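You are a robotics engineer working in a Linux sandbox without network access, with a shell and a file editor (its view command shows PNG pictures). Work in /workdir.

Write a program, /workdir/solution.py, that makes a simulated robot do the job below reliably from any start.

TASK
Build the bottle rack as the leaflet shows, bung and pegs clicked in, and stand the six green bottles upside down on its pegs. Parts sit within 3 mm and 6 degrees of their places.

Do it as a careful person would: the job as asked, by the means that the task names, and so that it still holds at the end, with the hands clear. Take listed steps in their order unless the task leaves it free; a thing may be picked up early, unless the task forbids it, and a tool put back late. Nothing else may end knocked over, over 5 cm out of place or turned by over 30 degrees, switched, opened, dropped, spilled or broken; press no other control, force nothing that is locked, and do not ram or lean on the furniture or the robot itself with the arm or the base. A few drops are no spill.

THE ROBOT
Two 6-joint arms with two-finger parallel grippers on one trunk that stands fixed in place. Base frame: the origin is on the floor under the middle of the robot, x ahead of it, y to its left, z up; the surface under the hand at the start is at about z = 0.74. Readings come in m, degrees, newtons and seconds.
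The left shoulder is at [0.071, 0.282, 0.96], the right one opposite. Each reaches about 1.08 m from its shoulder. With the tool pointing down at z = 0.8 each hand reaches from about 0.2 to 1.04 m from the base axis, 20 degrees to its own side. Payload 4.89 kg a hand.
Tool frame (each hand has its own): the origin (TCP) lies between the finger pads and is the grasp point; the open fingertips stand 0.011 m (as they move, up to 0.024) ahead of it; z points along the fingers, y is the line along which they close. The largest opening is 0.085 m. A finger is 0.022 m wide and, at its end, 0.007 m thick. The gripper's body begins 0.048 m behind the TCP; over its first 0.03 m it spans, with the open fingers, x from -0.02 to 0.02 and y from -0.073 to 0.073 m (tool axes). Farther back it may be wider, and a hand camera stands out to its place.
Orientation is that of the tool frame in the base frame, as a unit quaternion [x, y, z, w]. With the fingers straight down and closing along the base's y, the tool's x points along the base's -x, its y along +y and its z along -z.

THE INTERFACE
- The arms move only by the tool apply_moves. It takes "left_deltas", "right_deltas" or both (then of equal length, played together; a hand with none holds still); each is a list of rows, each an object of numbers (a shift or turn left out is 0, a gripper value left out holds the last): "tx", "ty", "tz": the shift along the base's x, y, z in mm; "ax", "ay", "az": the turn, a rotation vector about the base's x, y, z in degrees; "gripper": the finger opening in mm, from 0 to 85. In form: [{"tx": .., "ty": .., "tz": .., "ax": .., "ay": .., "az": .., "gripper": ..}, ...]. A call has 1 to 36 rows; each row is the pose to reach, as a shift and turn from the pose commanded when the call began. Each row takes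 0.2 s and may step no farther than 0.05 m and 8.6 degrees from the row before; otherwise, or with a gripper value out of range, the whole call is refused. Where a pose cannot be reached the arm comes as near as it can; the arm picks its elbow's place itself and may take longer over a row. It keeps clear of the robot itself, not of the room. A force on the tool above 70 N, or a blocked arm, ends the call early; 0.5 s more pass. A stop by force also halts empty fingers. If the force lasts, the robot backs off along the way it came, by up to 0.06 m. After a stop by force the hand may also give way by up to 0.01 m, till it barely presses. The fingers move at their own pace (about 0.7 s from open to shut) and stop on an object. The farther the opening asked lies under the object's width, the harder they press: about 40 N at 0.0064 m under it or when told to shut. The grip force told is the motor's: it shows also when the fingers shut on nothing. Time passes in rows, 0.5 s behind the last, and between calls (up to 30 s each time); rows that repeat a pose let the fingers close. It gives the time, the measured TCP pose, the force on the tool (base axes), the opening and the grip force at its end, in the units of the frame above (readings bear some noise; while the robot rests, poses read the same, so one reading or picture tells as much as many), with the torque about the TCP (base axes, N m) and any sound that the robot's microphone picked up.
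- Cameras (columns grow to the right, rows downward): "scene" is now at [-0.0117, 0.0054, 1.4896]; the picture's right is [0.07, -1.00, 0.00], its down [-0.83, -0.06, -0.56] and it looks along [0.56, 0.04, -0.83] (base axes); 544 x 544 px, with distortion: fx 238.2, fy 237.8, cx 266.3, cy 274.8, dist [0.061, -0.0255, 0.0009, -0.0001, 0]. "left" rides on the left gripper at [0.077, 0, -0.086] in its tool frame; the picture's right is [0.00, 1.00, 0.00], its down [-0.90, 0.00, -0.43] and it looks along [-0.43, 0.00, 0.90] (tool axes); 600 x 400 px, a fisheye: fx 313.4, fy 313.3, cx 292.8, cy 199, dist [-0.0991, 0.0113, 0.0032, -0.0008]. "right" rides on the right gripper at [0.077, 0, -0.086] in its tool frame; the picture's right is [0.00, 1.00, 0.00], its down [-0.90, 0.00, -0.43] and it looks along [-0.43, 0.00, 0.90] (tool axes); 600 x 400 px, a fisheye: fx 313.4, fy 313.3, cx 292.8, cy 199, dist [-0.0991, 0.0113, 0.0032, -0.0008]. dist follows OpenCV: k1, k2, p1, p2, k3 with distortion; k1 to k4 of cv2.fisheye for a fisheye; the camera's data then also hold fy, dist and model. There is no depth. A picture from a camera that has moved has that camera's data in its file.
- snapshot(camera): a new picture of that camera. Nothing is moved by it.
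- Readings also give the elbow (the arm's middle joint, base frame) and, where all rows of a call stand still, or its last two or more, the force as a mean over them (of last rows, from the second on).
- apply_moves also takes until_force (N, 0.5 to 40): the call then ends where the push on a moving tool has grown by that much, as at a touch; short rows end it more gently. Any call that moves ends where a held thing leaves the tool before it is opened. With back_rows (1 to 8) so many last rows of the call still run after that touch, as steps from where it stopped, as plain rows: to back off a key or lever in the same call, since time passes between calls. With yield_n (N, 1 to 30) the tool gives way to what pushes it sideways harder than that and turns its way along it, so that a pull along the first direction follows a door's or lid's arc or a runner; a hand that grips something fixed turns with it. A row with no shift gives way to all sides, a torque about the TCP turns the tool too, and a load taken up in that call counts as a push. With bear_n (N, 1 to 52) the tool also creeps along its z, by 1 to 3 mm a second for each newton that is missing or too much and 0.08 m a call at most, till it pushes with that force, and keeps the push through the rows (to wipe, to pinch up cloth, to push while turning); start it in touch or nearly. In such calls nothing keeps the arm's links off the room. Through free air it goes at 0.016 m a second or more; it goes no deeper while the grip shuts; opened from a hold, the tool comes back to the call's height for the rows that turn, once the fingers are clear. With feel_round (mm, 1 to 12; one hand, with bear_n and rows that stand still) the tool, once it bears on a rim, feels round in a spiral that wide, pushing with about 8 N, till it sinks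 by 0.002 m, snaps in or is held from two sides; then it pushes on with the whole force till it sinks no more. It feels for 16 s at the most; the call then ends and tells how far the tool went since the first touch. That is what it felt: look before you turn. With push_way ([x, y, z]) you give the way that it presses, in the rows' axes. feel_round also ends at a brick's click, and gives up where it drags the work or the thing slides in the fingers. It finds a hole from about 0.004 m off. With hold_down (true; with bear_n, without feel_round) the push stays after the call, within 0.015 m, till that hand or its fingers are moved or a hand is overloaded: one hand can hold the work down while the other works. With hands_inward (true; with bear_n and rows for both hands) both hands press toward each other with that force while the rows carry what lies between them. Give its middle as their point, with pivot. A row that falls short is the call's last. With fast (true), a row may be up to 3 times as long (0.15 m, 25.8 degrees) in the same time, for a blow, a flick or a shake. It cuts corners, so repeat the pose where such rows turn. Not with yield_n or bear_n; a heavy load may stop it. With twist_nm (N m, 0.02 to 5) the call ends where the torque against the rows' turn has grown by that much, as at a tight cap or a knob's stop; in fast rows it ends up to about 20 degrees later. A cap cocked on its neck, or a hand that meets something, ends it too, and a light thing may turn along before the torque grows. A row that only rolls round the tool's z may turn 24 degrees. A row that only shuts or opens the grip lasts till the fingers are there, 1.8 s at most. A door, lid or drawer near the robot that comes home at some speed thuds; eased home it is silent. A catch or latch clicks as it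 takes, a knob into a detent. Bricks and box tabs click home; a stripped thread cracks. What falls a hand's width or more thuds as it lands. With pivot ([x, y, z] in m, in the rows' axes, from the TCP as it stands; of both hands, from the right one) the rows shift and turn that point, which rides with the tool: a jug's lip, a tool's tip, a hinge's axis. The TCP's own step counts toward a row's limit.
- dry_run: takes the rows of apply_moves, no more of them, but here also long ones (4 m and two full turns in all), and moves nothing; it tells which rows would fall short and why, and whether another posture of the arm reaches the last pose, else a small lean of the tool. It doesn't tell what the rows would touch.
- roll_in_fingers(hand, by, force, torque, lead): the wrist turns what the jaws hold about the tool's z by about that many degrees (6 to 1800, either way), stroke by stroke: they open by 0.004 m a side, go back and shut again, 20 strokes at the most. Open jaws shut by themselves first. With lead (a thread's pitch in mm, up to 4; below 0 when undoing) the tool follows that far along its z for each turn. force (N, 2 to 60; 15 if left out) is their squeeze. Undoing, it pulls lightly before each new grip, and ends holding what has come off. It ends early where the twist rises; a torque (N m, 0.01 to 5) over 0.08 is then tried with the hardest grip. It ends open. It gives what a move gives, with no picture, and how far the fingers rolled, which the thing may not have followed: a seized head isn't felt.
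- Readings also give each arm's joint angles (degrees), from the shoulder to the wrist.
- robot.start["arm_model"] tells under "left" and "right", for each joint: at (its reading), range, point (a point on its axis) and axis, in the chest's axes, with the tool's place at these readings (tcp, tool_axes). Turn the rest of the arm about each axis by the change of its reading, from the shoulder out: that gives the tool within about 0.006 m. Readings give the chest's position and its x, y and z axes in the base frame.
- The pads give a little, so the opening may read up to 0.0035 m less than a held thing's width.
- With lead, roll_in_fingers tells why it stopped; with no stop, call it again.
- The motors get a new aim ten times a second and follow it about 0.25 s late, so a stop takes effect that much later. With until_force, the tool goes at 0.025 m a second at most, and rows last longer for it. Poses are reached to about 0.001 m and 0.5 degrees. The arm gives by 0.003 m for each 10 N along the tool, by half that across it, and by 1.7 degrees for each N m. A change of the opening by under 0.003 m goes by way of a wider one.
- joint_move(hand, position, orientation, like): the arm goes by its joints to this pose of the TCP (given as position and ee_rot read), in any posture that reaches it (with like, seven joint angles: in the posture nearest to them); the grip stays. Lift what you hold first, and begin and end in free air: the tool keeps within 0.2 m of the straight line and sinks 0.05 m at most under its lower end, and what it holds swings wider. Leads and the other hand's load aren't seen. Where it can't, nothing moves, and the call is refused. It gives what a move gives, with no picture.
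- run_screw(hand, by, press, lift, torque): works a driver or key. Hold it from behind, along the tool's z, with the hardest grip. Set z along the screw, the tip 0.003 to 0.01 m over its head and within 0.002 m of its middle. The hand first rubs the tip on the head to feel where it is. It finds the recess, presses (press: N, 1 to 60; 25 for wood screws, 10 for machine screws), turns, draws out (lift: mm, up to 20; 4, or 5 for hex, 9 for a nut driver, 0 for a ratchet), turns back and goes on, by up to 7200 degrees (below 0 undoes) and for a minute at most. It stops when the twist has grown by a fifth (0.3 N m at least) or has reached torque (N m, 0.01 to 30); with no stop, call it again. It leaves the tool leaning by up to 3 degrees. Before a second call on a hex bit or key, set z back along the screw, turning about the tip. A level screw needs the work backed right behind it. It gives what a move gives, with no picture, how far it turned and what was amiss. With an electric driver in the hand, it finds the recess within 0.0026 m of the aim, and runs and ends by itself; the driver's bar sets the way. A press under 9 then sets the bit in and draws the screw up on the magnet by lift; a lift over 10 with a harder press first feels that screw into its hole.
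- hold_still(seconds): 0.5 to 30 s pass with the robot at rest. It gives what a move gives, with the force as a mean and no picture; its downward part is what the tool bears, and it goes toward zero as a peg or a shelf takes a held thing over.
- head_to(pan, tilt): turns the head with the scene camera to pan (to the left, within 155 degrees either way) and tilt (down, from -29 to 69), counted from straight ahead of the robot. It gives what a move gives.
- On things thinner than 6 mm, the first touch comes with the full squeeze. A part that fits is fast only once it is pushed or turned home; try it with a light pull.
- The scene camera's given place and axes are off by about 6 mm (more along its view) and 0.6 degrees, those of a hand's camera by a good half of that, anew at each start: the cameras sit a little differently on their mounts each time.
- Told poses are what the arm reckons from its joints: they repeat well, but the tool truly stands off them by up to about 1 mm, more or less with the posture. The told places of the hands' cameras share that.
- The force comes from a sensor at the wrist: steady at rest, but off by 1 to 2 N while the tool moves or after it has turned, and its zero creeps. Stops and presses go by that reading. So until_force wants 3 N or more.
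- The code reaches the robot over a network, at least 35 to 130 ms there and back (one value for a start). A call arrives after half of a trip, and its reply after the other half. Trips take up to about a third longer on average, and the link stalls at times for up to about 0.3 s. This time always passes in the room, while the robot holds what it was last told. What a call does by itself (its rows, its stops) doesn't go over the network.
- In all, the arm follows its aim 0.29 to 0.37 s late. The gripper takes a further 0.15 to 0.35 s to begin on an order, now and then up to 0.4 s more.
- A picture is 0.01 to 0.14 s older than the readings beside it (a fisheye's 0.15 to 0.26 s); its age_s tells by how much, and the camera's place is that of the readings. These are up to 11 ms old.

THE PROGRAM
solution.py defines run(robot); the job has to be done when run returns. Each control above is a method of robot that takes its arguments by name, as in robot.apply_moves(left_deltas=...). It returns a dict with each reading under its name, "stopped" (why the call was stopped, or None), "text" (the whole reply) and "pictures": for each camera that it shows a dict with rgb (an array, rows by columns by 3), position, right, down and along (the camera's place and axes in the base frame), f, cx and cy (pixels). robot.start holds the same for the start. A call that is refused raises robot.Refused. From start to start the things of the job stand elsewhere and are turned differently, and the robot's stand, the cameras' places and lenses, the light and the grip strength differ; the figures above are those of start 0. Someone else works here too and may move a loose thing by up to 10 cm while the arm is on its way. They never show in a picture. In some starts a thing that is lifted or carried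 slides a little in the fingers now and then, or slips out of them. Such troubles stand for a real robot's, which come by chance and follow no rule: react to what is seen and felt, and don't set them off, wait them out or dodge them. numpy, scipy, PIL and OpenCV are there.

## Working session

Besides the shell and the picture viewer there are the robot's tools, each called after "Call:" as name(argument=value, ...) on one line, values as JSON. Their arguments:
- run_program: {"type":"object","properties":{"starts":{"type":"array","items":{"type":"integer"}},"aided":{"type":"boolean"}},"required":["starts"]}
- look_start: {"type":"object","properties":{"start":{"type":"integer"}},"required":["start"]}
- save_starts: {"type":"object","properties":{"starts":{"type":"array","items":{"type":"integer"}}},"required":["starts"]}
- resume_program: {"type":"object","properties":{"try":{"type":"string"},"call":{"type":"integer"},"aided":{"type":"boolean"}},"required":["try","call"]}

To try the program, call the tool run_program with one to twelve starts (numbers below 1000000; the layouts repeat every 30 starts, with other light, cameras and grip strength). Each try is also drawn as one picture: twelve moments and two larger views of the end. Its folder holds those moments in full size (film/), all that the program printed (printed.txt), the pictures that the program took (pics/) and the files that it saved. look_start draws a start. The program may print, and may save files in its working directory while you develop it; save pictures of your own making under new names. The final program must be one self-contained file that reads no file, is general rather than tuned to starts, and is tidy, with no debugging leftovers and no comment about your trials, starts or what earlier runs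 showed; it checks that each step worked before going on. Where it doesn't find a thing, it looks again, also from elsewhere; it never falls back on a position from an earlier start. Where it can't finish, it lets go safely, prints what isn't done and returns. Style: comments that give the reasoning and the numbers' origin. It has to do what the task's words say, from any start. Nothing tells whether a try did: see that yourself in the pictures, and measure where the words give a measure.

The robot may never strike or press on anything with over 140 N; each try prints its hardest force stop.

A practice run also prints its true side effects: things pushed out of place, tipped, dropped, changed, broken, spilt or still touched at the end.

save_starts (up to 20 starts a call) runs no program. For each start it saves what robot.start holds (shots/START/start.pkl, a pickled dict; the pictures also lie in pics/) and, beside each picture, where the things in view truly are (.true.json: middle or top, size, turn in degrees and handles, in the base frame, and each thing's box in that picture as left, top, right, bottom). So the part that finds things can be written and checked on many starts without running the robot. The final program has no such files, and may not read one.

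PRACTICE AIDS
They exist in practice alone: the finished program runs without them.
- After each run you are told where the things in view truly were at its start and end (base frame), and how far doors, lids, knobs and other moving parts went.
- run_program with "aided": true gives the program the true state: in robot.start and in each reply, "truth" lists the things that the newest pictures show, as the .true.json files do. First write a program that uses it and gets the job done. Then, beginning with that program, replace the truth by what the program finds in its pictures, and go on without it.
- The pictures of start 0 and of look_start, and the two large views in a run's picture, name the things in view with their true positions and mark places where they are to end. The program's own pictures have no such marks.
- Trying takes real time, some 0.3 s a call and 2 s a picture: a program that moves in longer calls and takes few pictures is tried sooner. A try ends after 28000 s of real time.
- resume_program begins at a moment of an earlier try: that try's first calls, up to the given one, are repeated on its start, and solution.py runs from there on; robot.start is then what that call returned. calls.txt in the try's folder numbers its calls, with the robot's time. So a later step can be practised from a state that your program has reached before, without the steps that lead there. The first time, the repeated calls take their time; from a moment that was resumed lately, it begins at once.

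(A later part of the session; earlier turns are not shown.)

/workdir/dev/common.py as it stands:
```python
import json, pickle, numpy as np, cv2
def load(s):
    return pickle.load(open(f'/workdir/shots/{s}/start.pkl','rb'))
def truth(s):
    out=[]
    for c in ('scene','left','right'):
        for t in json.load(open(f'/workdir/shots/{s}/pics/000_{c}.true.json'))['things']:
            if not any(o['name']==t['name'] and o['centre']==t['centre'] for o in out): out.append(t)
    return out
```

View /workdir/view/scenes0.png

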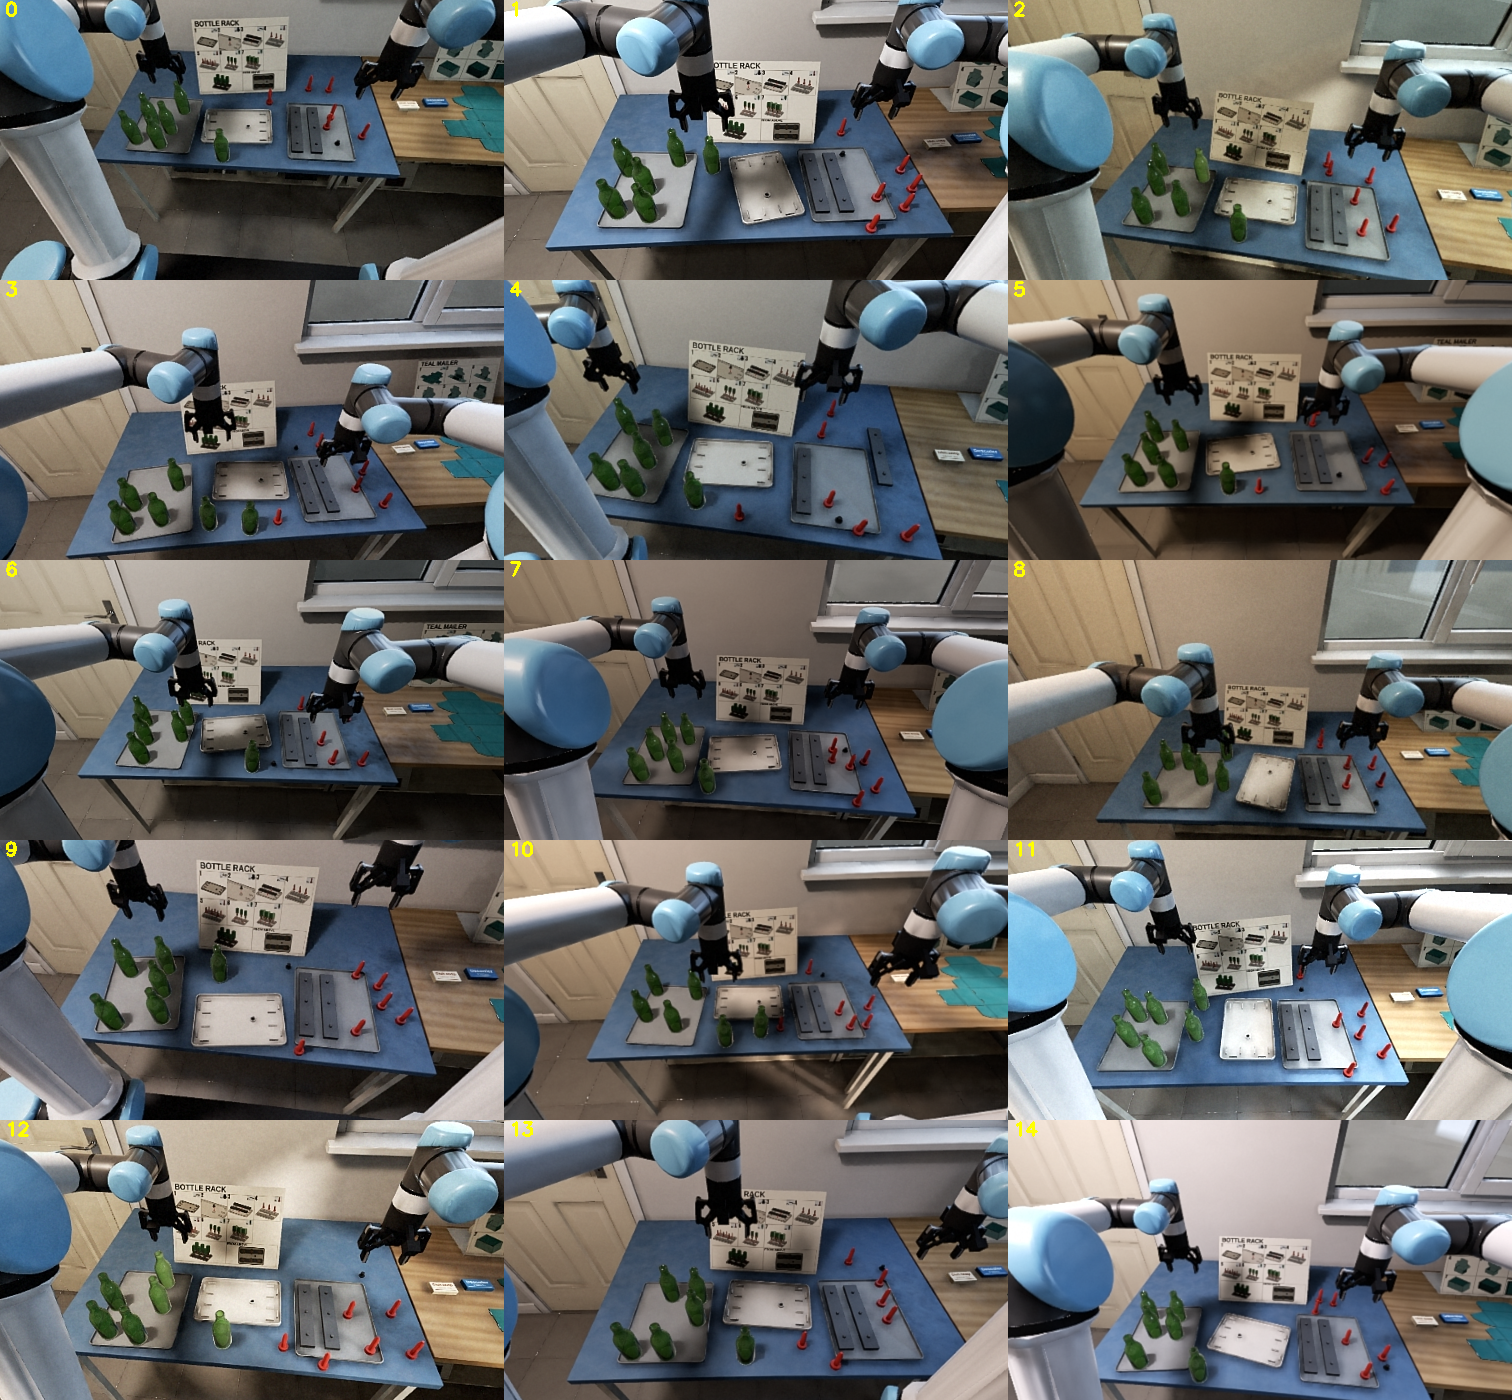

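```bash
cd /workdir && cat > dev/base.py <<'EOF'
import numpy as np, cv2, pickle
from scipy.spatial.transform import Rotation as Rot

def unit(v):
    v=np.asarray(v,float); return v/np.linalg.norm(v)
def Rz(d): return Rot.from_euler('z',d,degrees=True).as_matrix()
def Ry(d): return Rot.from_euler('y',d,degrees=True).as_matrix()
def Rx(d): return Rot.from_euler('x',d,degrees=True).as_matrix()
DOWN=np.diag([-1.,1,-1])
class Cam:
    def __init__(s,p):
        s.rgb=p.get('rgb'); s.o=np.array(p['position'],float)
        s.R=np.array([p['right'],p['down'],p['along']],float).T
        s.K=np.array([[p['f'],0,p['cx']],[0,p.get('fy',p['f']),p['cy']],[0,0,1.]])
        s.d=np.array(p['dist'],float); s.fish=p['model']=='fisheye'
    def px(s,P):
        P=np.asarray(P,float); q=((P.reshape(-1,3)-s.o)@s.R)
        if s.fish:
            r=np.hypot(q[:,0],q[:,1])+1e-12; t=np.arctan2(r,q[:,2]); t2=t*t
            td=t*(1+t2*(s.d[0]+t2*(s.d[1]+t2*(s.d[2]+t2*s.d[3]))))
            u=np.c_[s.K[0,0]*td*q[:,0]/r+s.K[0,2],s.K[1,1]*td*q[:,1]/r+s.K[1,2]]
        else: u=cv2.projectPoints(q.reshape(-1,1,3),np.zeros(3),np.zeros(3),s.K,s.d)[0]
        return u.reshape(P.shape[:-1]+(2,))
    def ray(s,uv):
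        uv=np.asarray(uv,float); u=uv.reshape(-1,1,2)
        n=(cv2.fisheye.undistortPoints(u,s.K,s.d) if s.fish else cv2.undistortPoints(u,s.K,s.d)).reshape(-1,2)
        d=np.c_[n,np.ones(len(n))]@s.R.T
        d/=np.linalg.norm(d,axis=1)[:,None]
        return d.reshape(uv.shape[:-1]+(3,))
    def at(s,uv,z):
        d=s.ray(uv); return s.o+d*((z-s.o[2])/d[...,2:3])
class Bot:
    def __init__(s,robot):
        s.r=robot; s.last=robot.start; s.cmd={}
        for h in('left','right'): s.sync(h)
    def pose(s,h): return np.array(s.last[h+'_position']),Rot.from_quat(s.last[h+'_ee_rot']).as_matrix()
    def sync(s,h): s.cmd[h]=s.pose(h)
    def go(s,h,p=None,R=None,g=None,step=0.04,astep=8,hold=0,verbose=False,**kw):
        while True:
            p0,R0=s.cmd[h]
            p1=p0 if p is None else np.array(p,float); R1=R0 if R is None else R
            d=p1-p0; w=Rot.from_matrix(R1@R0.T).as_rotvec(degrees=True)
            n=max(1,int(np.ceil(np.linalg.norm(d)/step-1e-6)),int(np.ceil(np.linalg.norm(w)/astep-1e-6)))
            m=min(n,36-hold)
            rows=[]
            for k in list(range(1,m+1))+[m]*hold:
                row=dict(zip(('tx','ty','tz','ax','ay','az'),map(float,np.r_[d*1000*k/n,w*k/n])))
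                if g is not None: row['gripper']=g
                rows.append(row)
            s.last=s.r.apply_moves(**{h+'_deltas':rows},**kw)
            if verbose: print(s.last['text'])
            if s.last['stopped'] or 'bear_n' in kw or 'yield_n' in kw:
                print('STOP',s.last['stopped']); s.sync(h); return s.last
            s.cmd[h]=(p0+d*m/n,Rot.from_rotvec(w*m/n,degrees=True).as_matrix()@R0)
            if m==n: return s.last
    def show(s,h,tag=''):
        l=s.last
        print(tag,'t',l['time_s'],'p',l[h+'_position'],'err',np.round(1000*(np.array(l[h+'_position'])-s.cmd[h][0]),1),'F',l[h+'_wrist_force'],'T',l[h+'_ft_torque'],'gap',l[h+'_finger_gap'],l[h+'_grip_force'],l['stopped'],{k:v for k,v in l.items() if 'sound' in k or 'heard' in k})
    def snap(s,h,name=None):
        r=s.r.snapshot(camera=h); p=r['pictures'][h]
        if name: pickle.dump(dict(p,truth=r.get('truth'),pose=None if h=='scene' else s.pose(h)),open(name+'.pkl','wb'))
        return Cam(p)
    def look(s,h,target,dist,yaw,elev,name=None):
        """camera looks at target from dist, heading yaw, elev degrees below horizontal"""
        R=Rz(yaw)@Ry(-(90-25.5-elev))@DOWN
        along=R@unit([-0.43,0,0.903])
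        p=np.array(target)-along*dist-R@np.array([0.077,0,-0.086])
        s.go(h,p,R); s.show(h,name)
        return s.snap(h,name)
EOF
cat > /tmp/a.py <<'EOF'
import sys; sys.path.insert(0,'/workdir/dev')
from common import *; from base import *
c=Cam(load(0)['pictures']['scene'])
print(c.at([[217,195],[306,192]],0.74))
for z in (0.95,1.0,1.05): print(c.at([[211,118],[307,118]],z))
EOF
python3 /tmp/a.py
```

```text
[[ 0.94526517  0.31647717  0.74      ]
 [ 1.00055182 -0.1159591   0.74      ]]
[[ 1.233201    0.36080023  0.95      ]
 [ 1.26824567 -0.09467032  0.95      ]]
[[ 1.11784694  0.32786841  1.        ]
 [ 1.14964433 -0.08539768  1.        ]]
[[ 1.00249288  0.29493658  1.05      ]
 [ 1.03104299 -0.07612504  1.05      ]]
```

```bash
cd /workdir && cat dev/base.py > solution.py && cat >> solution.py <<'EOF'

def run(robot):
    b=Bot(robot)
    print([m for m in dir(robot) if not m.startswith('_')])
    b.go('left',[0.5,0.45,1.15],verbose=True)
    print(b.last.keys(), b.last['pictures'].keys())
    h='right'
    b.go(h,[0.65,-0.1,1.1])
    b.look(h,[1.02,0.10,0.90],0.33,7,25,'leaf0')
    for i,(y,z) in enumerate([(0.22,0.97),(0.10,0.97),(-0.02,0.97),(-0.02,0.89),(0.10,0.89),(0.20,0.89),(0.15,0.82),(0.05,0.82)]):
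        x=0.975-(y-0.1)*0.127+(z-0.74)*0.3
        b.look(h,[x,y,z+0.01],0.18,7,35 if z>0.85 else 50,'leaf%d'%(i+1))
    b.go(h,[0.75,0.1,1.05],DOWN)
    b.look(h,[0.735,0.105,0.745],0.28,0,90,'pan0')
    b.look(h,[0.735,0.0,0.745],0.15,-90,65,'pan1')
    b.look(h,[0.80,0.0,0.745],0.15,0,55,'pan2')
    b.look(h,[0.735,0.06,0.745],0.14,0,80,'pan3')
    b.go(h,[0.7,-0.1,0.95],DOWN)
    b.look(h,[0.735,-0.186,0.76],0.25,0,90,'rail0')
    b.look(h,[0.65,-0.148,0.76],0.14,0,80,'rail1')
    b.look(h,[0.62,-0.186,0.76],0.14,0,35,'rail2')
    b.look(h,[0.657,-0.31,0.76],0.135,0,35,'bung0')
    b.go(h,[0.6,-0.35,0.95],DOWN)
    b.look(h,[0.707,-0.418,0.79],0.17,0,28,'peg0')
    b.go(h,[0.6,-0.35,0.95],DOWN)
    b.look(h,[0.70,-0.148,0.76],0.17,-90,40,'rail3')
    b.go(h,[0.55,-0.35,1.05],DOWN)
    h='left'
    b.go(h,[0.42,0.25,1.1])
    b.look(h,[0.564,0.149,0.84],0.22,-20,30,'bottle0')
    b.go(h,[0.45,0.2,1.05],DOWN)
    b.look(h,[0.564,0.149,0.89],0.15,0,90,'bottle1')
EOF
```

```text
(no output)
```

Call:
run_program(starts=[0], aided=true)

```text
start 0: the program ran to its end; ended at 59 s after 51 calls; force stops 0; side effects: none; picture: runs/004_start0/film.png
truly, at the start (base frame, m): drip pan middle [0.735, 0.105, 0.749], turned -87.0 degrees; peg rail middle [0.735, -0.148, 0.755], turned 0.0 degrees; peg rail middle [0.735, -0.224, 0.755], turned 0.0 degrees; stubby beer bottle middle [0.627, 0.515, 0.819], turned -136.0 degrees; stubby beer bottle middle [0.69, 0.388, 0.819], turned 70.0 degrees; stubby beer bottle middle [0.729, 0.473, 0.819], turned 88.0 degrees; stubby beer bottle middle [0.564, 0.149, 0.815], turned 95.0 degrees; stubby beer bottle middle [0.609, 0.412, 0.819], turned -87.0 degrees; stubby beer bottle middle [0.818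, 0.357, 0.819], turned 39.0 degrees; drain bung middle [0.657, -0.31, 0.756], turned 167.0 degrees; bottle peg middle [1.011, -0.22, 0.78], turned 38.0 degrees; bottle peg middle [0.707, -0.418, 0.78], turned 144.0 degrees; bottle peg middle [0.75, -0.278, 0.784], turned -164.0 degrees; bottle peg middle [0.812, -0.302, 0.784], turned 178.0 degrees; bottle peg middle [0.903, -0.03, 0.78], turned 91.0 degrees; bottle peg middle [1.007, -0.316, 0.78], turned -93.0 degrees
truly, at the end (base frame, m): drip pan middle [0.735, 0.105, 0.749], turned -87.0 degrees; peg rail middle [0.735, -0.148, 0.755], turned 0.0 degrees; peg rail middle [0.735, -0.224, 0.755], turned 0.0 degrees; stubby beer bottle middle [0.627, 0.515, 0.819], turned -136.0 degrees; stubby beer bottle middle [0.69, 0.388, 0.819], turned 70.0 degrees; stubby beer bottle middle [0.729, 0.473, 0.819], turned 88.0 degrees; stubby beer bottle middle [0.564, 0.149, 0.815], turned 95.0 degrees; stubby beer bottle middle [0.609, 0.412, 0.819], turned -87.0 degrees; stubby beer bottle middle [0.818, 0.357, 0.819], turned 39.0 degrees; drain bung middle [0.657, -0.31, 0.756], turned 167.0 degrees; bottle peg middle [1.011, -0.22, 0.78], turned 38.0 degrees; bottle peg middle [0.707, -0.418, 0.78], turned 144.0 degrees; bottle peg middle [0.75, -0.278, 0.784], turned -164.0 degrees; bottle peg middle [0.812, -0.302, 0.784], turned 178.0 degrees; bottle peg middle [0.903, -0.03, 0.78], turned 91.0 degrees; bottle peg middle [1.007, -0.316, 0.78], turned -93.0 degrees
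, -0.9] T [0.2, -0.06, 0.04] gap 0.0853 0.0 None {}
leaf2 t 9.4 p [0.9143, 0.0131, 1.0317] err [-92.  -82.3 -14.7] F [-0.5, -1.4, -0.8] T [0.24, -0.13, 0.06] gap 0.0853 0.0 None {}
leaf3 t 11.1 p [0.93, -0.1069, 1.0317] err [-91.5 -82.3 -14.7] F [-0.6, -0.9, -0.2] T [0.19, -0.11, 0.01] gap 0.0853 0.0 None {}
leaf4 t 12.5 p [0.9059, -0.1064, 0.9523] err [-91.6 -81.8 -14.1] F [-0.2, -1.4, -0.5] T [0.27, -0.08, 0.06] gap 0.0853 0.0 None {}
leaf5 t 14.2 p [0.8902, 0.0139, 0.9514] err [-92.1 -81.5 -15. ] F [-0.2, -1.3, -1.0] T [0.25, -0.15, 0.07] gap 0.0853 0.0 None {}
leaf6 t 15.6 p [0.8776, 0.1131, 0.9514] err [-92.  -82.3 -15. ] F [0.2, -1.2, -0.6] T [0.25, -0.07, 0.05] gap 0.0853 0.0 None {}
leaf7 t 16.9 p [0.881, 0.0665, 0.8891] err [-92.3 -81.1 -14.9] F [0.1, -0.4, -0.4] T [0.11, 0.01, 0.0] gap 0.0853 0.0 None {}
leaf8 t 18.3 p [0.8939, -0.0346, 0.8898] err [-92.1 -82.2 -14.2] F [0.0, -0.8, -0.2] T [0.17, 0.0, 0.01] gap 0.0853 0.1 None {}
pan0 t 22.3 p [0.6756, 0.0231, 0.8996] err [-92.1 -81.9 -14.6] F [0.0, 0.2, 1.0] T [-0.06, -0.03, 0.05] gap 0.0853 0.1 None {}
pan1 t 25.6 p [0.6435, -0.0947, 0.7797] err [-91.5 -81.8 -14.6] F [0.8, 0.8, 1.0] T [-0.05, 0.04, -0.01] gap 0.0853 0.1 None {}
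pan2 t 28.8 p [0.7126, -0.082, 0.7811] err [-91.6 -82.  -14.7] F [-0.3, -0.4, 0.2] T [0.09, -0.05, 0.0] gap 0.0853 0.1 None {}
pan3 t 30.6 p [0.6701, -0.0219, 0.7646] err [-91.9 -81.9 -14.8] F [-0.5, 0.0, 0.4] T [-0.02, -0.05, 0.02] gap 0.0853 0.1 None {}
rail0 t 34.4 p [0.676, -0.2673, 0.8845] err [-91.6 -81.3 -14.7] F [-0.7, 0.3, 0.4] T [-0.07, -0.08, 0.04] gap 0.0853 0.1 None {}
rail1 t 36.1 p [0.5852, -0.2292, 0.7799] err [-91.8 -81.2 -14.5] F [-0.2, -0.3, 0.3] T [0.02, -0.01, 0.01] gap 0.0853 0.0 None {}
rail2 t 38.1 p [0.5225, -0.2678, 0.7891] err [-92.2 -81.8 -14.3] F [-0.3, -0.8, -0.6] T [0.18, -0.12, 0.01] gap 0.0853 0.1 None {}
bung0 t 39.7 p [0.5637, -0.3917, 0.7857] err [-92.1 -81.7 -14.9] F [-0.2, -0.6, -0.4] T [0.14, -0.06, -0.01] gap 0.0853 0.1 None {}
peg0 t 43.3 p [0.5783, -0.4996, 0.8316] err [-91.7 -81.6 -15. ] F [0.2, -0.7, -0.3] T [0.17, -0.04, 0.04] gap 0.0853 0.1 None {}
rail3 t 48.3 p [0.6085, -0.2049, 0.8079] err [-91.5 -81.3 -15.1] F [0.2, 0.9, -0.1] T [-0.07, -0.06, 0.0] gap 0.0853 0.0 None {}
bottle0 t 55.5 p [0.4906, 0.1755, 0.9238] err [ 0.2 -0.3  0.9] F [1.4, -2.5, -3.2] T [0.19, -0.12, 0.11] gap 0.0853 0.1 None {}
bottle1 t 59.1 p [0.5971, 0.1486, 0.9291] err [ 0.5 -0.4 -0.1] F [0.3, 0.9, 1.4] T [-0.11, -0.02, 0.08] gap 0.0853 0.1 None {}
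```

```bash
cd /workdir && ls runs/004_start0 runs/004_start0/pics | head -80; head -40 runs/004_start0/printed.txt; head -12 runs/004_start0/calls.txt | cut -c1-400
```

```text
runs/004_start0:
bottle0.pkl
bottle1.pkl
bung0.pkl
calls.txt
film
film.png
leaf0.pkl
leaf1.pkl
leaf2.pkl
leaf3.pkl
leaf4.pkl
leaf5.pkl
leaf6.pkl
leaf7.pkl
leaf8.pkl
pan0.pkl
pan1.pkl
pan2.pkl
pan3.pkl
peg0.pkl
pics
printed.txt
rail0.pkl
rail1.pkl
rail2.pkl
rail3.pkl
solution.py

runs/004_start0/pics:
000_left.json
000_left.png
000_right.json
000_right.png
000_scene.json
000_scene.png
005_right.json
005_right.png
007_right.json
007_right.png
009_right.json
009_right.png
011_right.json
011_right.png
014_right.json
014_right.png
016_right.json
016_right.png
018_right.json
018_right.png
020_right.json
020_right.png
023_right.json
023_right.png
026_right.json
026_right.png
029_right.json
029_right.png
031_right.json
031_right.png
034_right.json
034_right.png
037_right.json
037_right.png
040_right.json
040_right.png
042_right.json
042_right.png
044_right.json
044_right.png
048_right.json
048_right.png
052_right.json
052_right.png
057_left.json
057_left.png
061_left.json
061_left.png
['Refused', 'start']
time_s: 2.1
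left_position: [0.4999, 0.4494, 1.1501]
left_ee_rot: [0.0, 1.0, -0.001, 0.002]
left_wrist_force: [0.7, -1.4, -0.3]
left_ft_torque: [0.2, 0.12, 0.01]
left_finger_gap: 0.0853
left_grip_force: 0.1
left_joint angles: [-21.6, -9.8, 0.0, 97.9, 88.2, 89.9, -21.6]
left_elbow: [-0.005, 0.3871, 1.3791]
right_position: [0.5625, -0.3087, 1.0606]
right_ee_rot: [0.001, 1.0, 0.001, 0.002]
right_wrist_force: [0.0, -0.4, 0.0]
right_ft_torque: [0.07, 0.01, 0.0]
right_finger_gap: 0.0853
right_grip_force: 0.1
right_joint angles: [-2.6, 1.7, 0.0, 100.5, 102.4, 89.9, -2.6]
right_elbow: [0.0728, -0.4139, 1.385]
left joints allow a turn about the tool's z of: [150.0, -190.0]
chest position: [-0.0002, -0.0, 0.9597]
chest axes: [[1.0, 0.0001, 0.0001], [-0.0001, 1.0, 0.0], [-0.0001, 0.0, 1.0]]
head pan, tilt: [4.2, 55.9]
dict_keys(['stopped', 'text', 'time_s', 'left_position', 'left_ee_rot', 'left_wrist_force', 'left_ft_torque', 'left_finger_gap', 'left_grip_force', 'left_joint angles', 'left_elbow', 'right_position', 'right_ee_rot', 'right_wrist_force', 'right_ft_torque', 'right_finger_gap', 'right_grip_force', 'right_joint angles', 'right_elbow', "left joints allow a turn about the tool's z of", 'chest position', 'chest axes', 'head pan, tilt', 'truth', 'pictures']) dict_keys([])
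leaf0 t 6.2 p [0.8363, 0.0776, 1.0218] err [-0.2  0.1 -0.5] F [-0.4, -1.0, -0.6] T [0.21, -0.15, 0.04] gap 0.0853 0.0 None {}
leaf1 t 7.7 p [0.8993, 0.1336, 1.0305] err [-91.7 -81.8 -15.9] F [0.3, -1.0, -0.9] T [0.2, -0.06, 0.04] gap 0.0853 0.0 None {}
leaf2 t 9.4 p [0.9143, 0.0131, 1.0317] err [-92.  -82.3 -14.7] F [-0.5, -1.4, -0.8] T [0.24, -0.13, 0.06] gap 0.0853 0.0 None {}
leaf3 t 11.1 p [0.93, -0.1069, 1.0317] err [-91.5 -82.3 -14.7] F [-0.6, -0.9, -0.2] T [0.19, -0.11, 0.01] gap 0.0853 0.0 None {}
leaf4 t 12.5 p [0.9059, -0.1064, 0.9523] err [-91.6 -81.8 -14.1] F [-0.2, -1.4, -0.5] T [0.27, -0.08, 0.06] gap 0.0853 0.0 None {}
leaf5 t 14.2 p [0.8902, 0.0139, 0.9514] err [-92.1 -81.5 -15. ] F [-0.2, -1.3, -1.0] T [0.25, -0.15, 0.07] gap 0.0853 0.0 None {}
leaf6 t 15.6 p [0.8776, 0.1131, 0.9514] err [-92.  -82.3 -15. ] F [0.2, -1.2, -0.6] T [0.25, -0.07, 0.05] gap 0.0853 0.0 None {}
leaf7 t 16.9 p [0.881, 0.0665, 0.8891] err [-92.3 -81.1 -14.9] F [0.1, -0.4, -0.4] T [0.11, 0.01, 0.0] gap 0.0853 0.0 None {}
leaf8 t 18.3 p [0.8939, -0.0346, 0.8898] err [-92.1 -82.2 -14.2] F [0.0, -0.8, -0.2] T [0.17, 0.0, 0.01] gap 0.0853 0.1 None {}
pan0 t 22.3 p [0.6756, 0.0231, 0.8996] err [-92.1 -81.9 -14.6] F [0.0, 0.2, 1.0] T [-0.06, -0.03, 0.05] gap 0.0853 0.1 None {}
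pan1 t 25.6 p [0.6435, -0.0947, 0.7797] err [-91.5 -81.8 -14.6] F [0.8, 0.8, 1.0] T [-0.05, 0.04, -0.01] gap 0.0853 0.1 None {}
pan2 t 28.8 p [0.7126, -0.082, 0.7811] err [-91.6 -82.  -14.7] F [-0.3, -0.4, 0.2] T [0.09, -0.05, 0.0] gap 0.0853 0.1 None {}
pan3 t 30.6 p [0.6701, -0.0219, 0.7646] err [-91.9 -81.9 -14.8] F [-0.5, 0.0, 0.4] T [-0.02, -0.05, 0.02] gap 0.0853 0.1 None {}
rail0 t 34.4 p [0.676, -0.2673, 0.8845] err [-91.6 -81.3 -14.7] F [-0.7, 0.3, 0.4] T [-0.07, -0.08, 0.04] gap 0.0853 0.1 None {}
rail1 t 36.1 p [0.5852, -0.2292, 0.7799] err [-91.8 -81.2 -14.5] F [-0.2, -0.3, 0.3] T [0.02, -0.01, 0.01] gap 0.0853 0.0 None {}
rail2 t 38.1 p [0.5225, -0.2678, 0.7891] err [-92.2 -81.8 -14.3] F [-0.3, -0.8, -0.6] T [0.18, -0.12, 0.01] gap 0.0853 0.1 None {}
bung0 t 39.7 p [0.5637, -0.3917, 0.7857] err [-92.1 -81.7 -14.9] F [-0.2, -0.6, -0.4] T [0.14, -0.06, -0.01] gap 0.0853 0.1 None {}
1 2.1 s apply_moves
2 4.1 s apply_moves
3 6.2 s apply_moves
4 6.3 s snapshot
5 7.7 s apply_moves
6 7.8 s snapshot
7 9.4 s apply_moves
8 9.5 s snapshot
9 11.1 s apply_moves
10 11.2 s snapshot
11 12.5 s apply_moves
12 12.6 s snapshot
```

```bash
cd /workdir && cat > dev/v.py <<'EOF'
import sys,pickle,cv2,numpy as np
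# usage: v.py run scale cols flip names...
run,scale,cols,flip=sys.argv[1],float(sys.argv[2]),int(sys.argv[3]),int(sys.argv[4])
import glob
d=glob.glob(f'/workdir/runs/{run}*')[0]
T=[]
for n in sys.argv[5:]:
    crop=None
    if ':' in n: n,c=n.split(':'); crop=list(map(int,c.split(',')))
    im=cv2.imread(f'{d}/{n}') if n.endswith(('.png','.jpg')) else pickle.load(open(f'{d}/{n}.pkl','rb'))['rgb'][:,:,::-1]
    if crop: im=im[crop[1]:crop[3],crop[0]:crop[2]]
    if flip: im=im[::-1,::-1]
    im=cv2.resize(im,None,fx=scale,fy=scale,interpolation=cv2.INTER_CUBIC if scale>1 else cv2.INTER_AREA)
    cv2.putText(im,n,(5,15),0,0.5,(0,255,255),1); T.append(im)
H=max(t.shape[0] for t in T);W=max(t.shape[1] for t in T)
T=[cv2.copyMakeBorder(t,0,H-t.shape[0],0,W-t.shape[1],0) for t in T]
while len(T)%cols: T.append(T[0]*0)
cv2.imwrite('/workdir/view/v.png',np.vstack([np.hstack(T[i:i+cols]) for i in range(0,len(T),cols)]))
EOF
python3 dev/v.py 004 1.4 2 1 leaf0 leaf1 leaf2 leaf6
```

```text
(no output)
```

View /workdir/view/v.png

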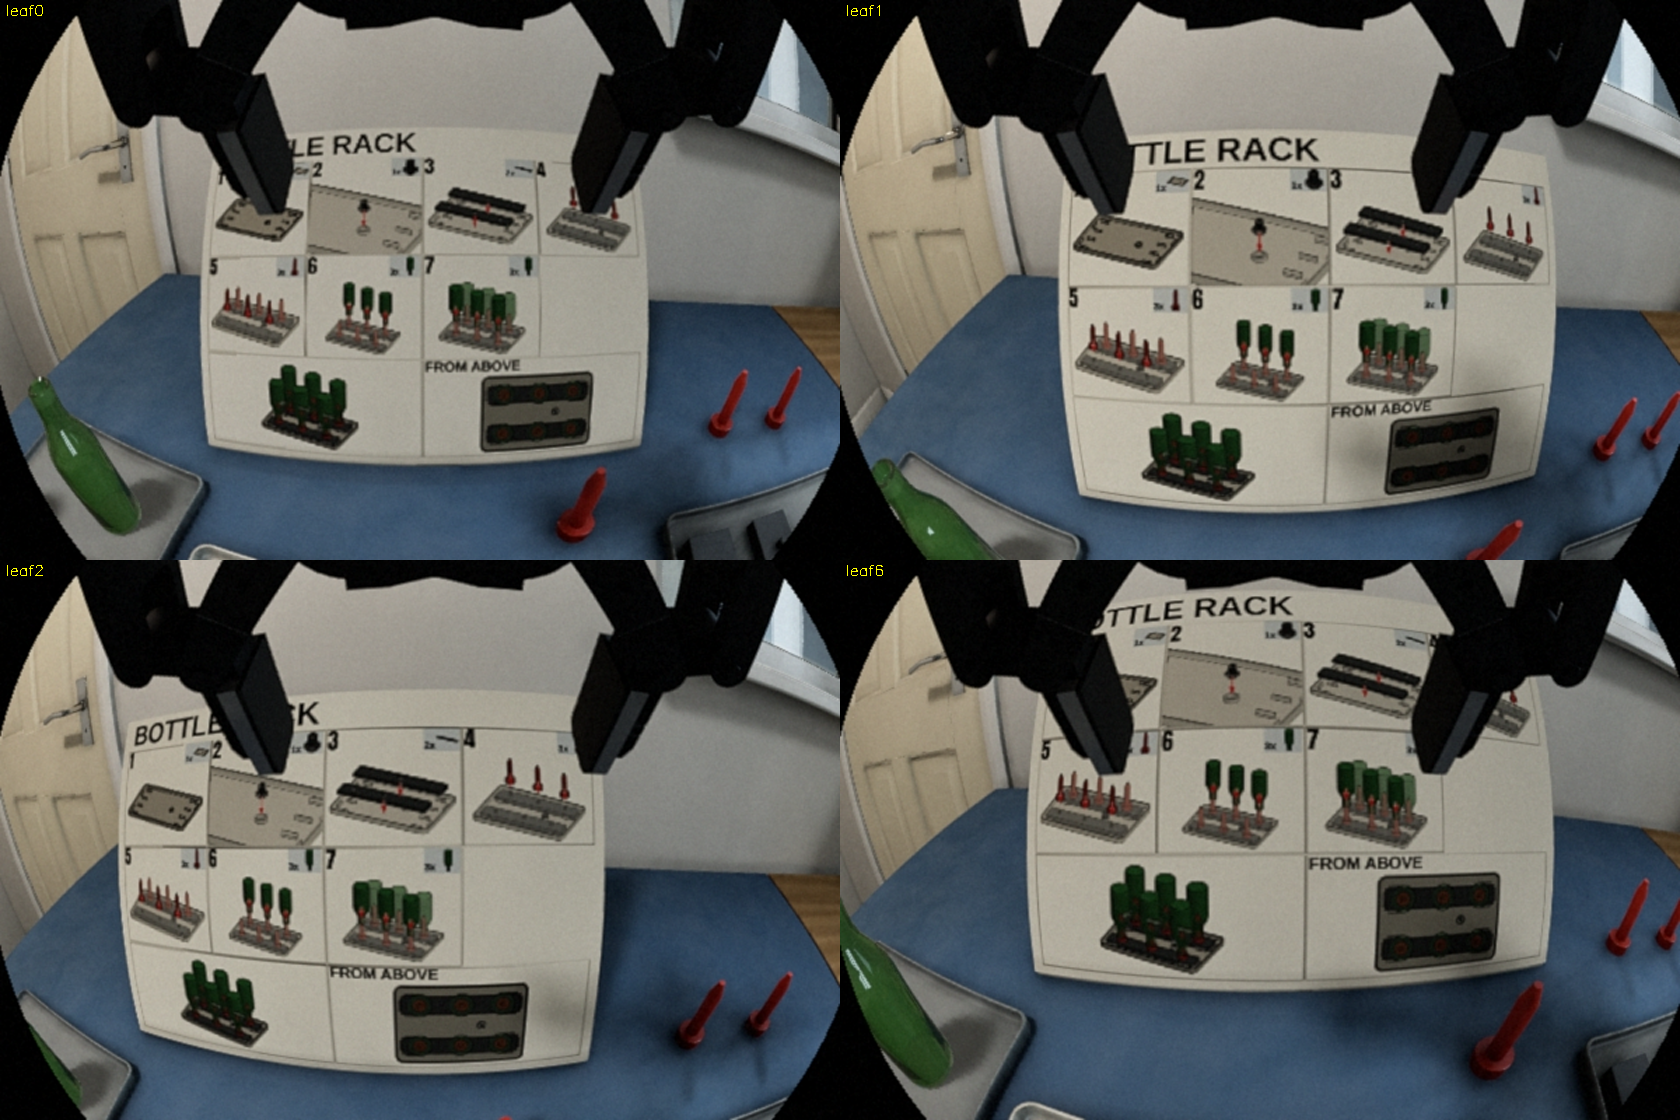

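```bash
cd /workdir && python3 - <<'EOF'
s=open('dev/base.py').read()
s=s.replace("""            if m==n: return s.last
""","""            if np.linalg.norm(s.pose(h)[0]-s.cmd[h][0])>0.02: print('SHORT',s.last['text']); s.sync(h); return s.last
            if m==n: return s.last
""")
open('dev/base.py','w').write(s)
EOF
cat dev/base.py > solution.py && cat >> solution.py <<'EOF'

def run(robot):
    b=Bot(robot)
    b.go('left',[0.5,0.45,1.15])
    h='right'
    r=robot.dry_run(right_deltas=[dict(tx=100),dict(tx=900)]); print(r)
    r=robot.dry_run(right_deltas=[dict(tx=100)]); print(r)
    b.go(h,[0.75,0.1,1.05],DOWN)
    b.look(h,[0.735,0.105,0.745],0.28,0,90,'pan0')
    b.look(h,[0.735,0.0,0.745],0.15,-90,65,'pan1')
    b.look(h,[0.80,0.0,0.745],0.15,0,55,'pan2')
    b.look(h,[0.735,0.06,0.745],0.14,0,80,'pan3')
    b.go(h,[0.7,-0.1,0.95],DOWN)
    b.look(h,[0.735,-0.186,0.76],0.25,0,90,'rail0')
    b.look(h,[0.65,-0.148,0.76],0.14,0,80,'rail1')
    b.look(h,[0.62,-0.186,0.76],0.14,0,35,'rail2')
    b.look(h,[0.657,-0.31,0.76],0.135,0,35,'bung0')
    b.look(h,[0.657,-0.31,0.765],0.135,0,20,'bung1')
    b.look(h,[0.657,-0.31,0.765],0.135,0,90,'bung2')
    b.go(h,[0.6,-0.35,0.95],DOWN)
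    b.look(h,[0.707,-0.418,0.79],0.15,0,15,'peg0')
    b.go(h,[0.6,-0.35,0.95],DOWN)
    b.look(h,[0.70,-0.148,0.76],0.17,-90,30,'rail3')
    b.go(h,[0.55,-0.35,1.05],DOWN)
EOF
```

```text
(no output)
```

Call:
run_program(starts=[0], aided=true)

```text
start 0: the program ran to its end; ended at 41 s after 32 calls; force stops 0; side effects: none; picture: runs/005_start0/film.png
truly, at the start (base frame, m): drip pan middle [0.735, 0.105, 0.749], turned -87.0 degrees; peg rail middle [0.735, -0.148, 0.755], turned 0.0 degrees; peg rail middle [0.735, -0.224, 0.755], turned 0.0 degrees; stubby beer bottle middle [0.627, 0.515, 0.819], turned -136.0 degrees; stubby beer bottle middle [0.69, 0.388, 0.819], turned 70.0 degrees; stubby beer bottle middle [0.729, 0.473, 0.819], turned 88.0 degrees; stubby beer bottle middle [0.564, 0.149, 0.815], turned 95.0 degrees; stubby beer bottle middle [0.609, 0.412, 0.819], turned -87.0 degrees; stubby beer bottle middle [0.818, 0.357, 0.819], turned 39.0 degrees; drain bung middle [0.657, -0.31, 0.756], turned 167.0 degrees; bottle peg middle [1.011, -0.22, 0.78], turned 38.0 degrees; bottle peg middle [0.707, -0.418, 0.78], turned 144.0 degrees; bottle peg middle [0.75, -0.278, 0.784], turned -164.0 degrees; bottle peg middle [0.812, -0.302, 0.784], turned 178.0 degrees; bottle peg middle [0.903, -0.03, 0.78], turned 91.0 degrees; bottle peg middle [1.007, -0.316, 0.78], turned -93.0 degrees
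truly, at the end (base frame, m): drip pan middle [0.735, 0.105, 0.749], turned -87.0 degrees; peg rail middle [0.735, -0.148, 0.755], turned 0.0 degrees; peg rail middle [0.735, -0.224, 0.755], turned 0.0 degrees; stubby beer bottle middle [0.627, 0.515, 0.819], turned -136.0 degrees; stubby beer bottle middle [0.69, 0.388, 0.819], turned 70.0 degrees; stubby beer bottle middle [0.729, 0.473, 0.819], turned 88.0 degrees; stubby beer bottle middle [0.564, 0.149, 0.815], turned 95.0 degrees; stubby beer bottle middle [0.609, 0.412, 0.819], turned -87.0 degrees; stubby beer bottle middle [0.818, 0.357, 0.819], turned 39.0 degrees; drain bung middle [0.657, -0.31, 0.756], turned 167.0 degrees; bottle peg middle [1.011, -0.22, 0.78], turned 38.0 degrees; bottle peg middle [0.707, -0.418, 0.78], turned 144.0 degrees; bottle peg middle [0.75, -0.278, 0.784], turned -164.0 degrees; bottle peg middle [0.812, -0.302, 0.784], turned 178.0 degrees; bottle peg middle [0.903, -0.03, 0.78], turned 91.0 degrees; bottle peg middle [1.007, -0.316, 0.78], turned -93.0 degrees
 0, 'foot_top_z': [0.74, 0.82]}], 'pictures': {}}
SHORT time_s: 6.7
left_position: [0.5001, 0.4494, 1.15]
left_ee_rot: [0.0, 1.0, 0.0, 0.0]
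left_wrist_force: [0.2, 0.4, -0.4]
left_ft_torque: [-0.06, 0.04, 0.01]
left_finger_gap: 0.0853
left_grip_force: 0.1
left_joint angles: [-21.5, -9.7, 0.0, 97.8, 88.1, 90.0, -21.5]
left_elbow: [-0.0041, 0.3869, 1.3789]
right_position: [0.7466, 0.0936, 1.043]
right_ee_rot: [0.001, 1.0, 0.003, -0.007]
right_wrist_force: [0.0, 0.1, 0.5]
right_ft_torque: [-0.02, 0.0, 0.0]
right_finger_gap: 0.0853
right_grip_force: 0.0
right_joint angles: [27.6, 65.4, 0.0, 2.2, 67.0, 89.4, 27.8]
right_elbow: [0.3988, -0.2351, 1.137]
right hand out of reach, approached as far as the arm can: row 1 (row 1: joint 3 at its end (1 is at the shoulder); short by 0.028 m and 5.0 degrees)
right joints allow a turn about the tool's z of: [140.0, -200.0]
chest position: [-0.0001, -0.0, 0.9597]
chest axes: [[1.0, 0.0, 0.0], [0.0, 1.0, 0.0], [0.0, 0.0, 1.0]]
head pan, tilt: [4.2, 55.9]
pan0 t 6.7 p [0.7466, 0.0936, 1.043] err [0. 0. 0.] F [0.0, 0.1, 0.5] T [-0.02, 0.0, 0.0] gap 0.0853 0.0 None {}
pan1 t 10.0 p [0.7349, -0.0132, 0.7941] err [-0.1 -0.3 -0.2] F [0.0, 1.1, 1.0] T [-0.07, -0.06, 0.0] gap 0.0853 0.0 None {}
pan2 t 13.2 p [0.8039, -0.0001, 0.7958] err [-0.3 -0.1 -0. ] F [-0.8, -0.5, -0.3] T [0.08, -0.12, 0.0] gap 0.0853 0.0 None {}
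pan3 t 14.9 p [0.7618, 0.0597, 0.7789] err [-0.2 -0.3 -0.5] F [-0.4, -0.1, 0.2] T [0.0, -0.03, 0.0] gap 0.0853 0.0 None {}
rail0 t 18.8 p [0.7674, -0.1866, 0.8992] err [-0.2 -0.6 -0. ] F [-0.3, 0.1, 0.9] T [-0.07, -0.05, 0.04] gap 0.0853 0.0 None {}
rail1 t 20.4 p [0.6767, -0.1483, 0.7948] err [-0.3 -0.3  0.4] F [0.0, -0.1, 0.4] T [-0.01, 0.0, 0.04] gap 0.0853 0.0 None {}
rail2 t 22.5 p [0.6147, -0.1859, 0.804] err [-0.   0.1  0.6] F [0.0, -1.0, -0.4] T [0.19, -0.05, 0.03] gap 0.0853 0.1 None {}
bung0 t 24.1 p [0.6557, -0.3102, 0.8009] err [-0.1 -0.2  0.3] F [-0.1, -0.3, -0.4] T [0.1, -0.07, -0.01] gap 0.0853 0.1 None {}
bung1 t 25.4 p [0.6455, -0.3103, 0.8046] err [ 0.1 -0.3  0.7] F [0.1, -1.1, -0.6] T [0.2, -0.09, 0.05] gap 0.0853 0.1 None {}
bung2 t 28.2 p [0.6895, -0.3105, 0.7895] err [-0.1 -0.5  0.3] F [-0.2, 0.1, 0.9] T [-0.06, -0.04, 0.04] gap 0.0853 0.0 None {}
peg0 t 32.2 p [0.6774, -0.4182, 0.8323] err [-0.1 -0.2  0.7] F [0.4, -1.2, 0.0] T [0.22, -0.01, 0.08] gap 0.0853 0.0 None {}
rail3 t 37.6 p [0.6989, -0.1134, 0.8181] err [-1.1 -0.4  0.3] F [0.4, 0.8, -0.5] T [-0.06, -0.02, -0.05] gap 0.0853 0.1 None {}
```

```bash
cd /workdir && head -2 runs/005_start0/printed.txt | cut -c1-900; python3 dev/v.py 005 1.4 2 1 pan0 pan1 pan2 rail0 rail2 bung1
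```

```text
{'stopped': None, 'text': 'right hand would fall short: row 2 (row 2: joint 3 at its end (1 is at the shoulder); short by 0.555 m and 0.0 degrees; no clear posture reaches the last pose from here)', 'right hand would fall short': 'row 2 (row 2: joint 3 at its end (1 is at the shoulder); short by 0.555 m and 0.0 degrees; no clear posture reaches the last pose from here)', 'truth': [{'name': 'drip pan', 'centre': [0.735, 0.105, 0.749], 'size': [0.296, 0.2, 0.018], 'yaw': -87.0, 'tilt': 0, 'foot_top_z': [0.74, 0.758]}, {'name': 'peg rail', 'centre': [0.735, -0.148, 0.755], 'size': [0.264, 0.046, 0.023], 'yaw': 0.0, 'tilt': 0, 'foot_top_z': [0.744, 0.767]}, {'name': 'peg rail', 'centre': [0.735, -0.224, 0.755], 'size': [0.264, 0.046, 0.023], 'yaw': 0.0, 'tilt': 0, 'foot_top_z': [0.744, 0.767]}, {'name': 'stubby beer bottle', 'centre': [0.627, 0.515, 0.819], 'size': [0.056, 0.056, 0.15], 'yaw
{'stopped': None, 'text': 'every row is in reach', 'every row is in reach': '', 'truth': [{'name': 'drip pan', 'centre': [0.735, 0.105, 0.749], 'size': [0.296, 0.2, 0.018], 'yaw': -87.0, 'tilt': 0, 'foot_top_z': [0.74, 0.758]}, {'name': 'peg rail', 'centre': [0.735, -0.148, 0.755], 'size': [0.264, 0.046, 0.023], 'yaw': 0.0, 'tilt': 0, 'foot_top_z': [0.744, 0.767]}, {'name': 'peg rail', 'centre': [0.735, -0.224, 0.755], 'size': [0.264, 0.046, 0.023], 'yaw': 0.0, 'tilt': 0, 'foot_top_z': [0.744, 0.767]}, {'name': 'stubby beer bottle', 'centre': [0.627, 0.515, 0.819], 'size': [0.056, 0.056, 0.15], 'yaw': -136.0, 'tilt': 0, 'foot_top_z': [0.744, 0.894]}, {'name': 'stubby beer bottle', 'centre': [0.69, 0.388, 0.819], 'size': [0.056, 0.056, 0.15], 'yaw': 70.0, 'tilt': 0, 'foot_top_z': [0.744, 0.894]}, {'name': 'stubby beer bottle', 'centre': [0.729, 0.473, 0.819], 'size': [0.056,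 0.056, 0.15],
```

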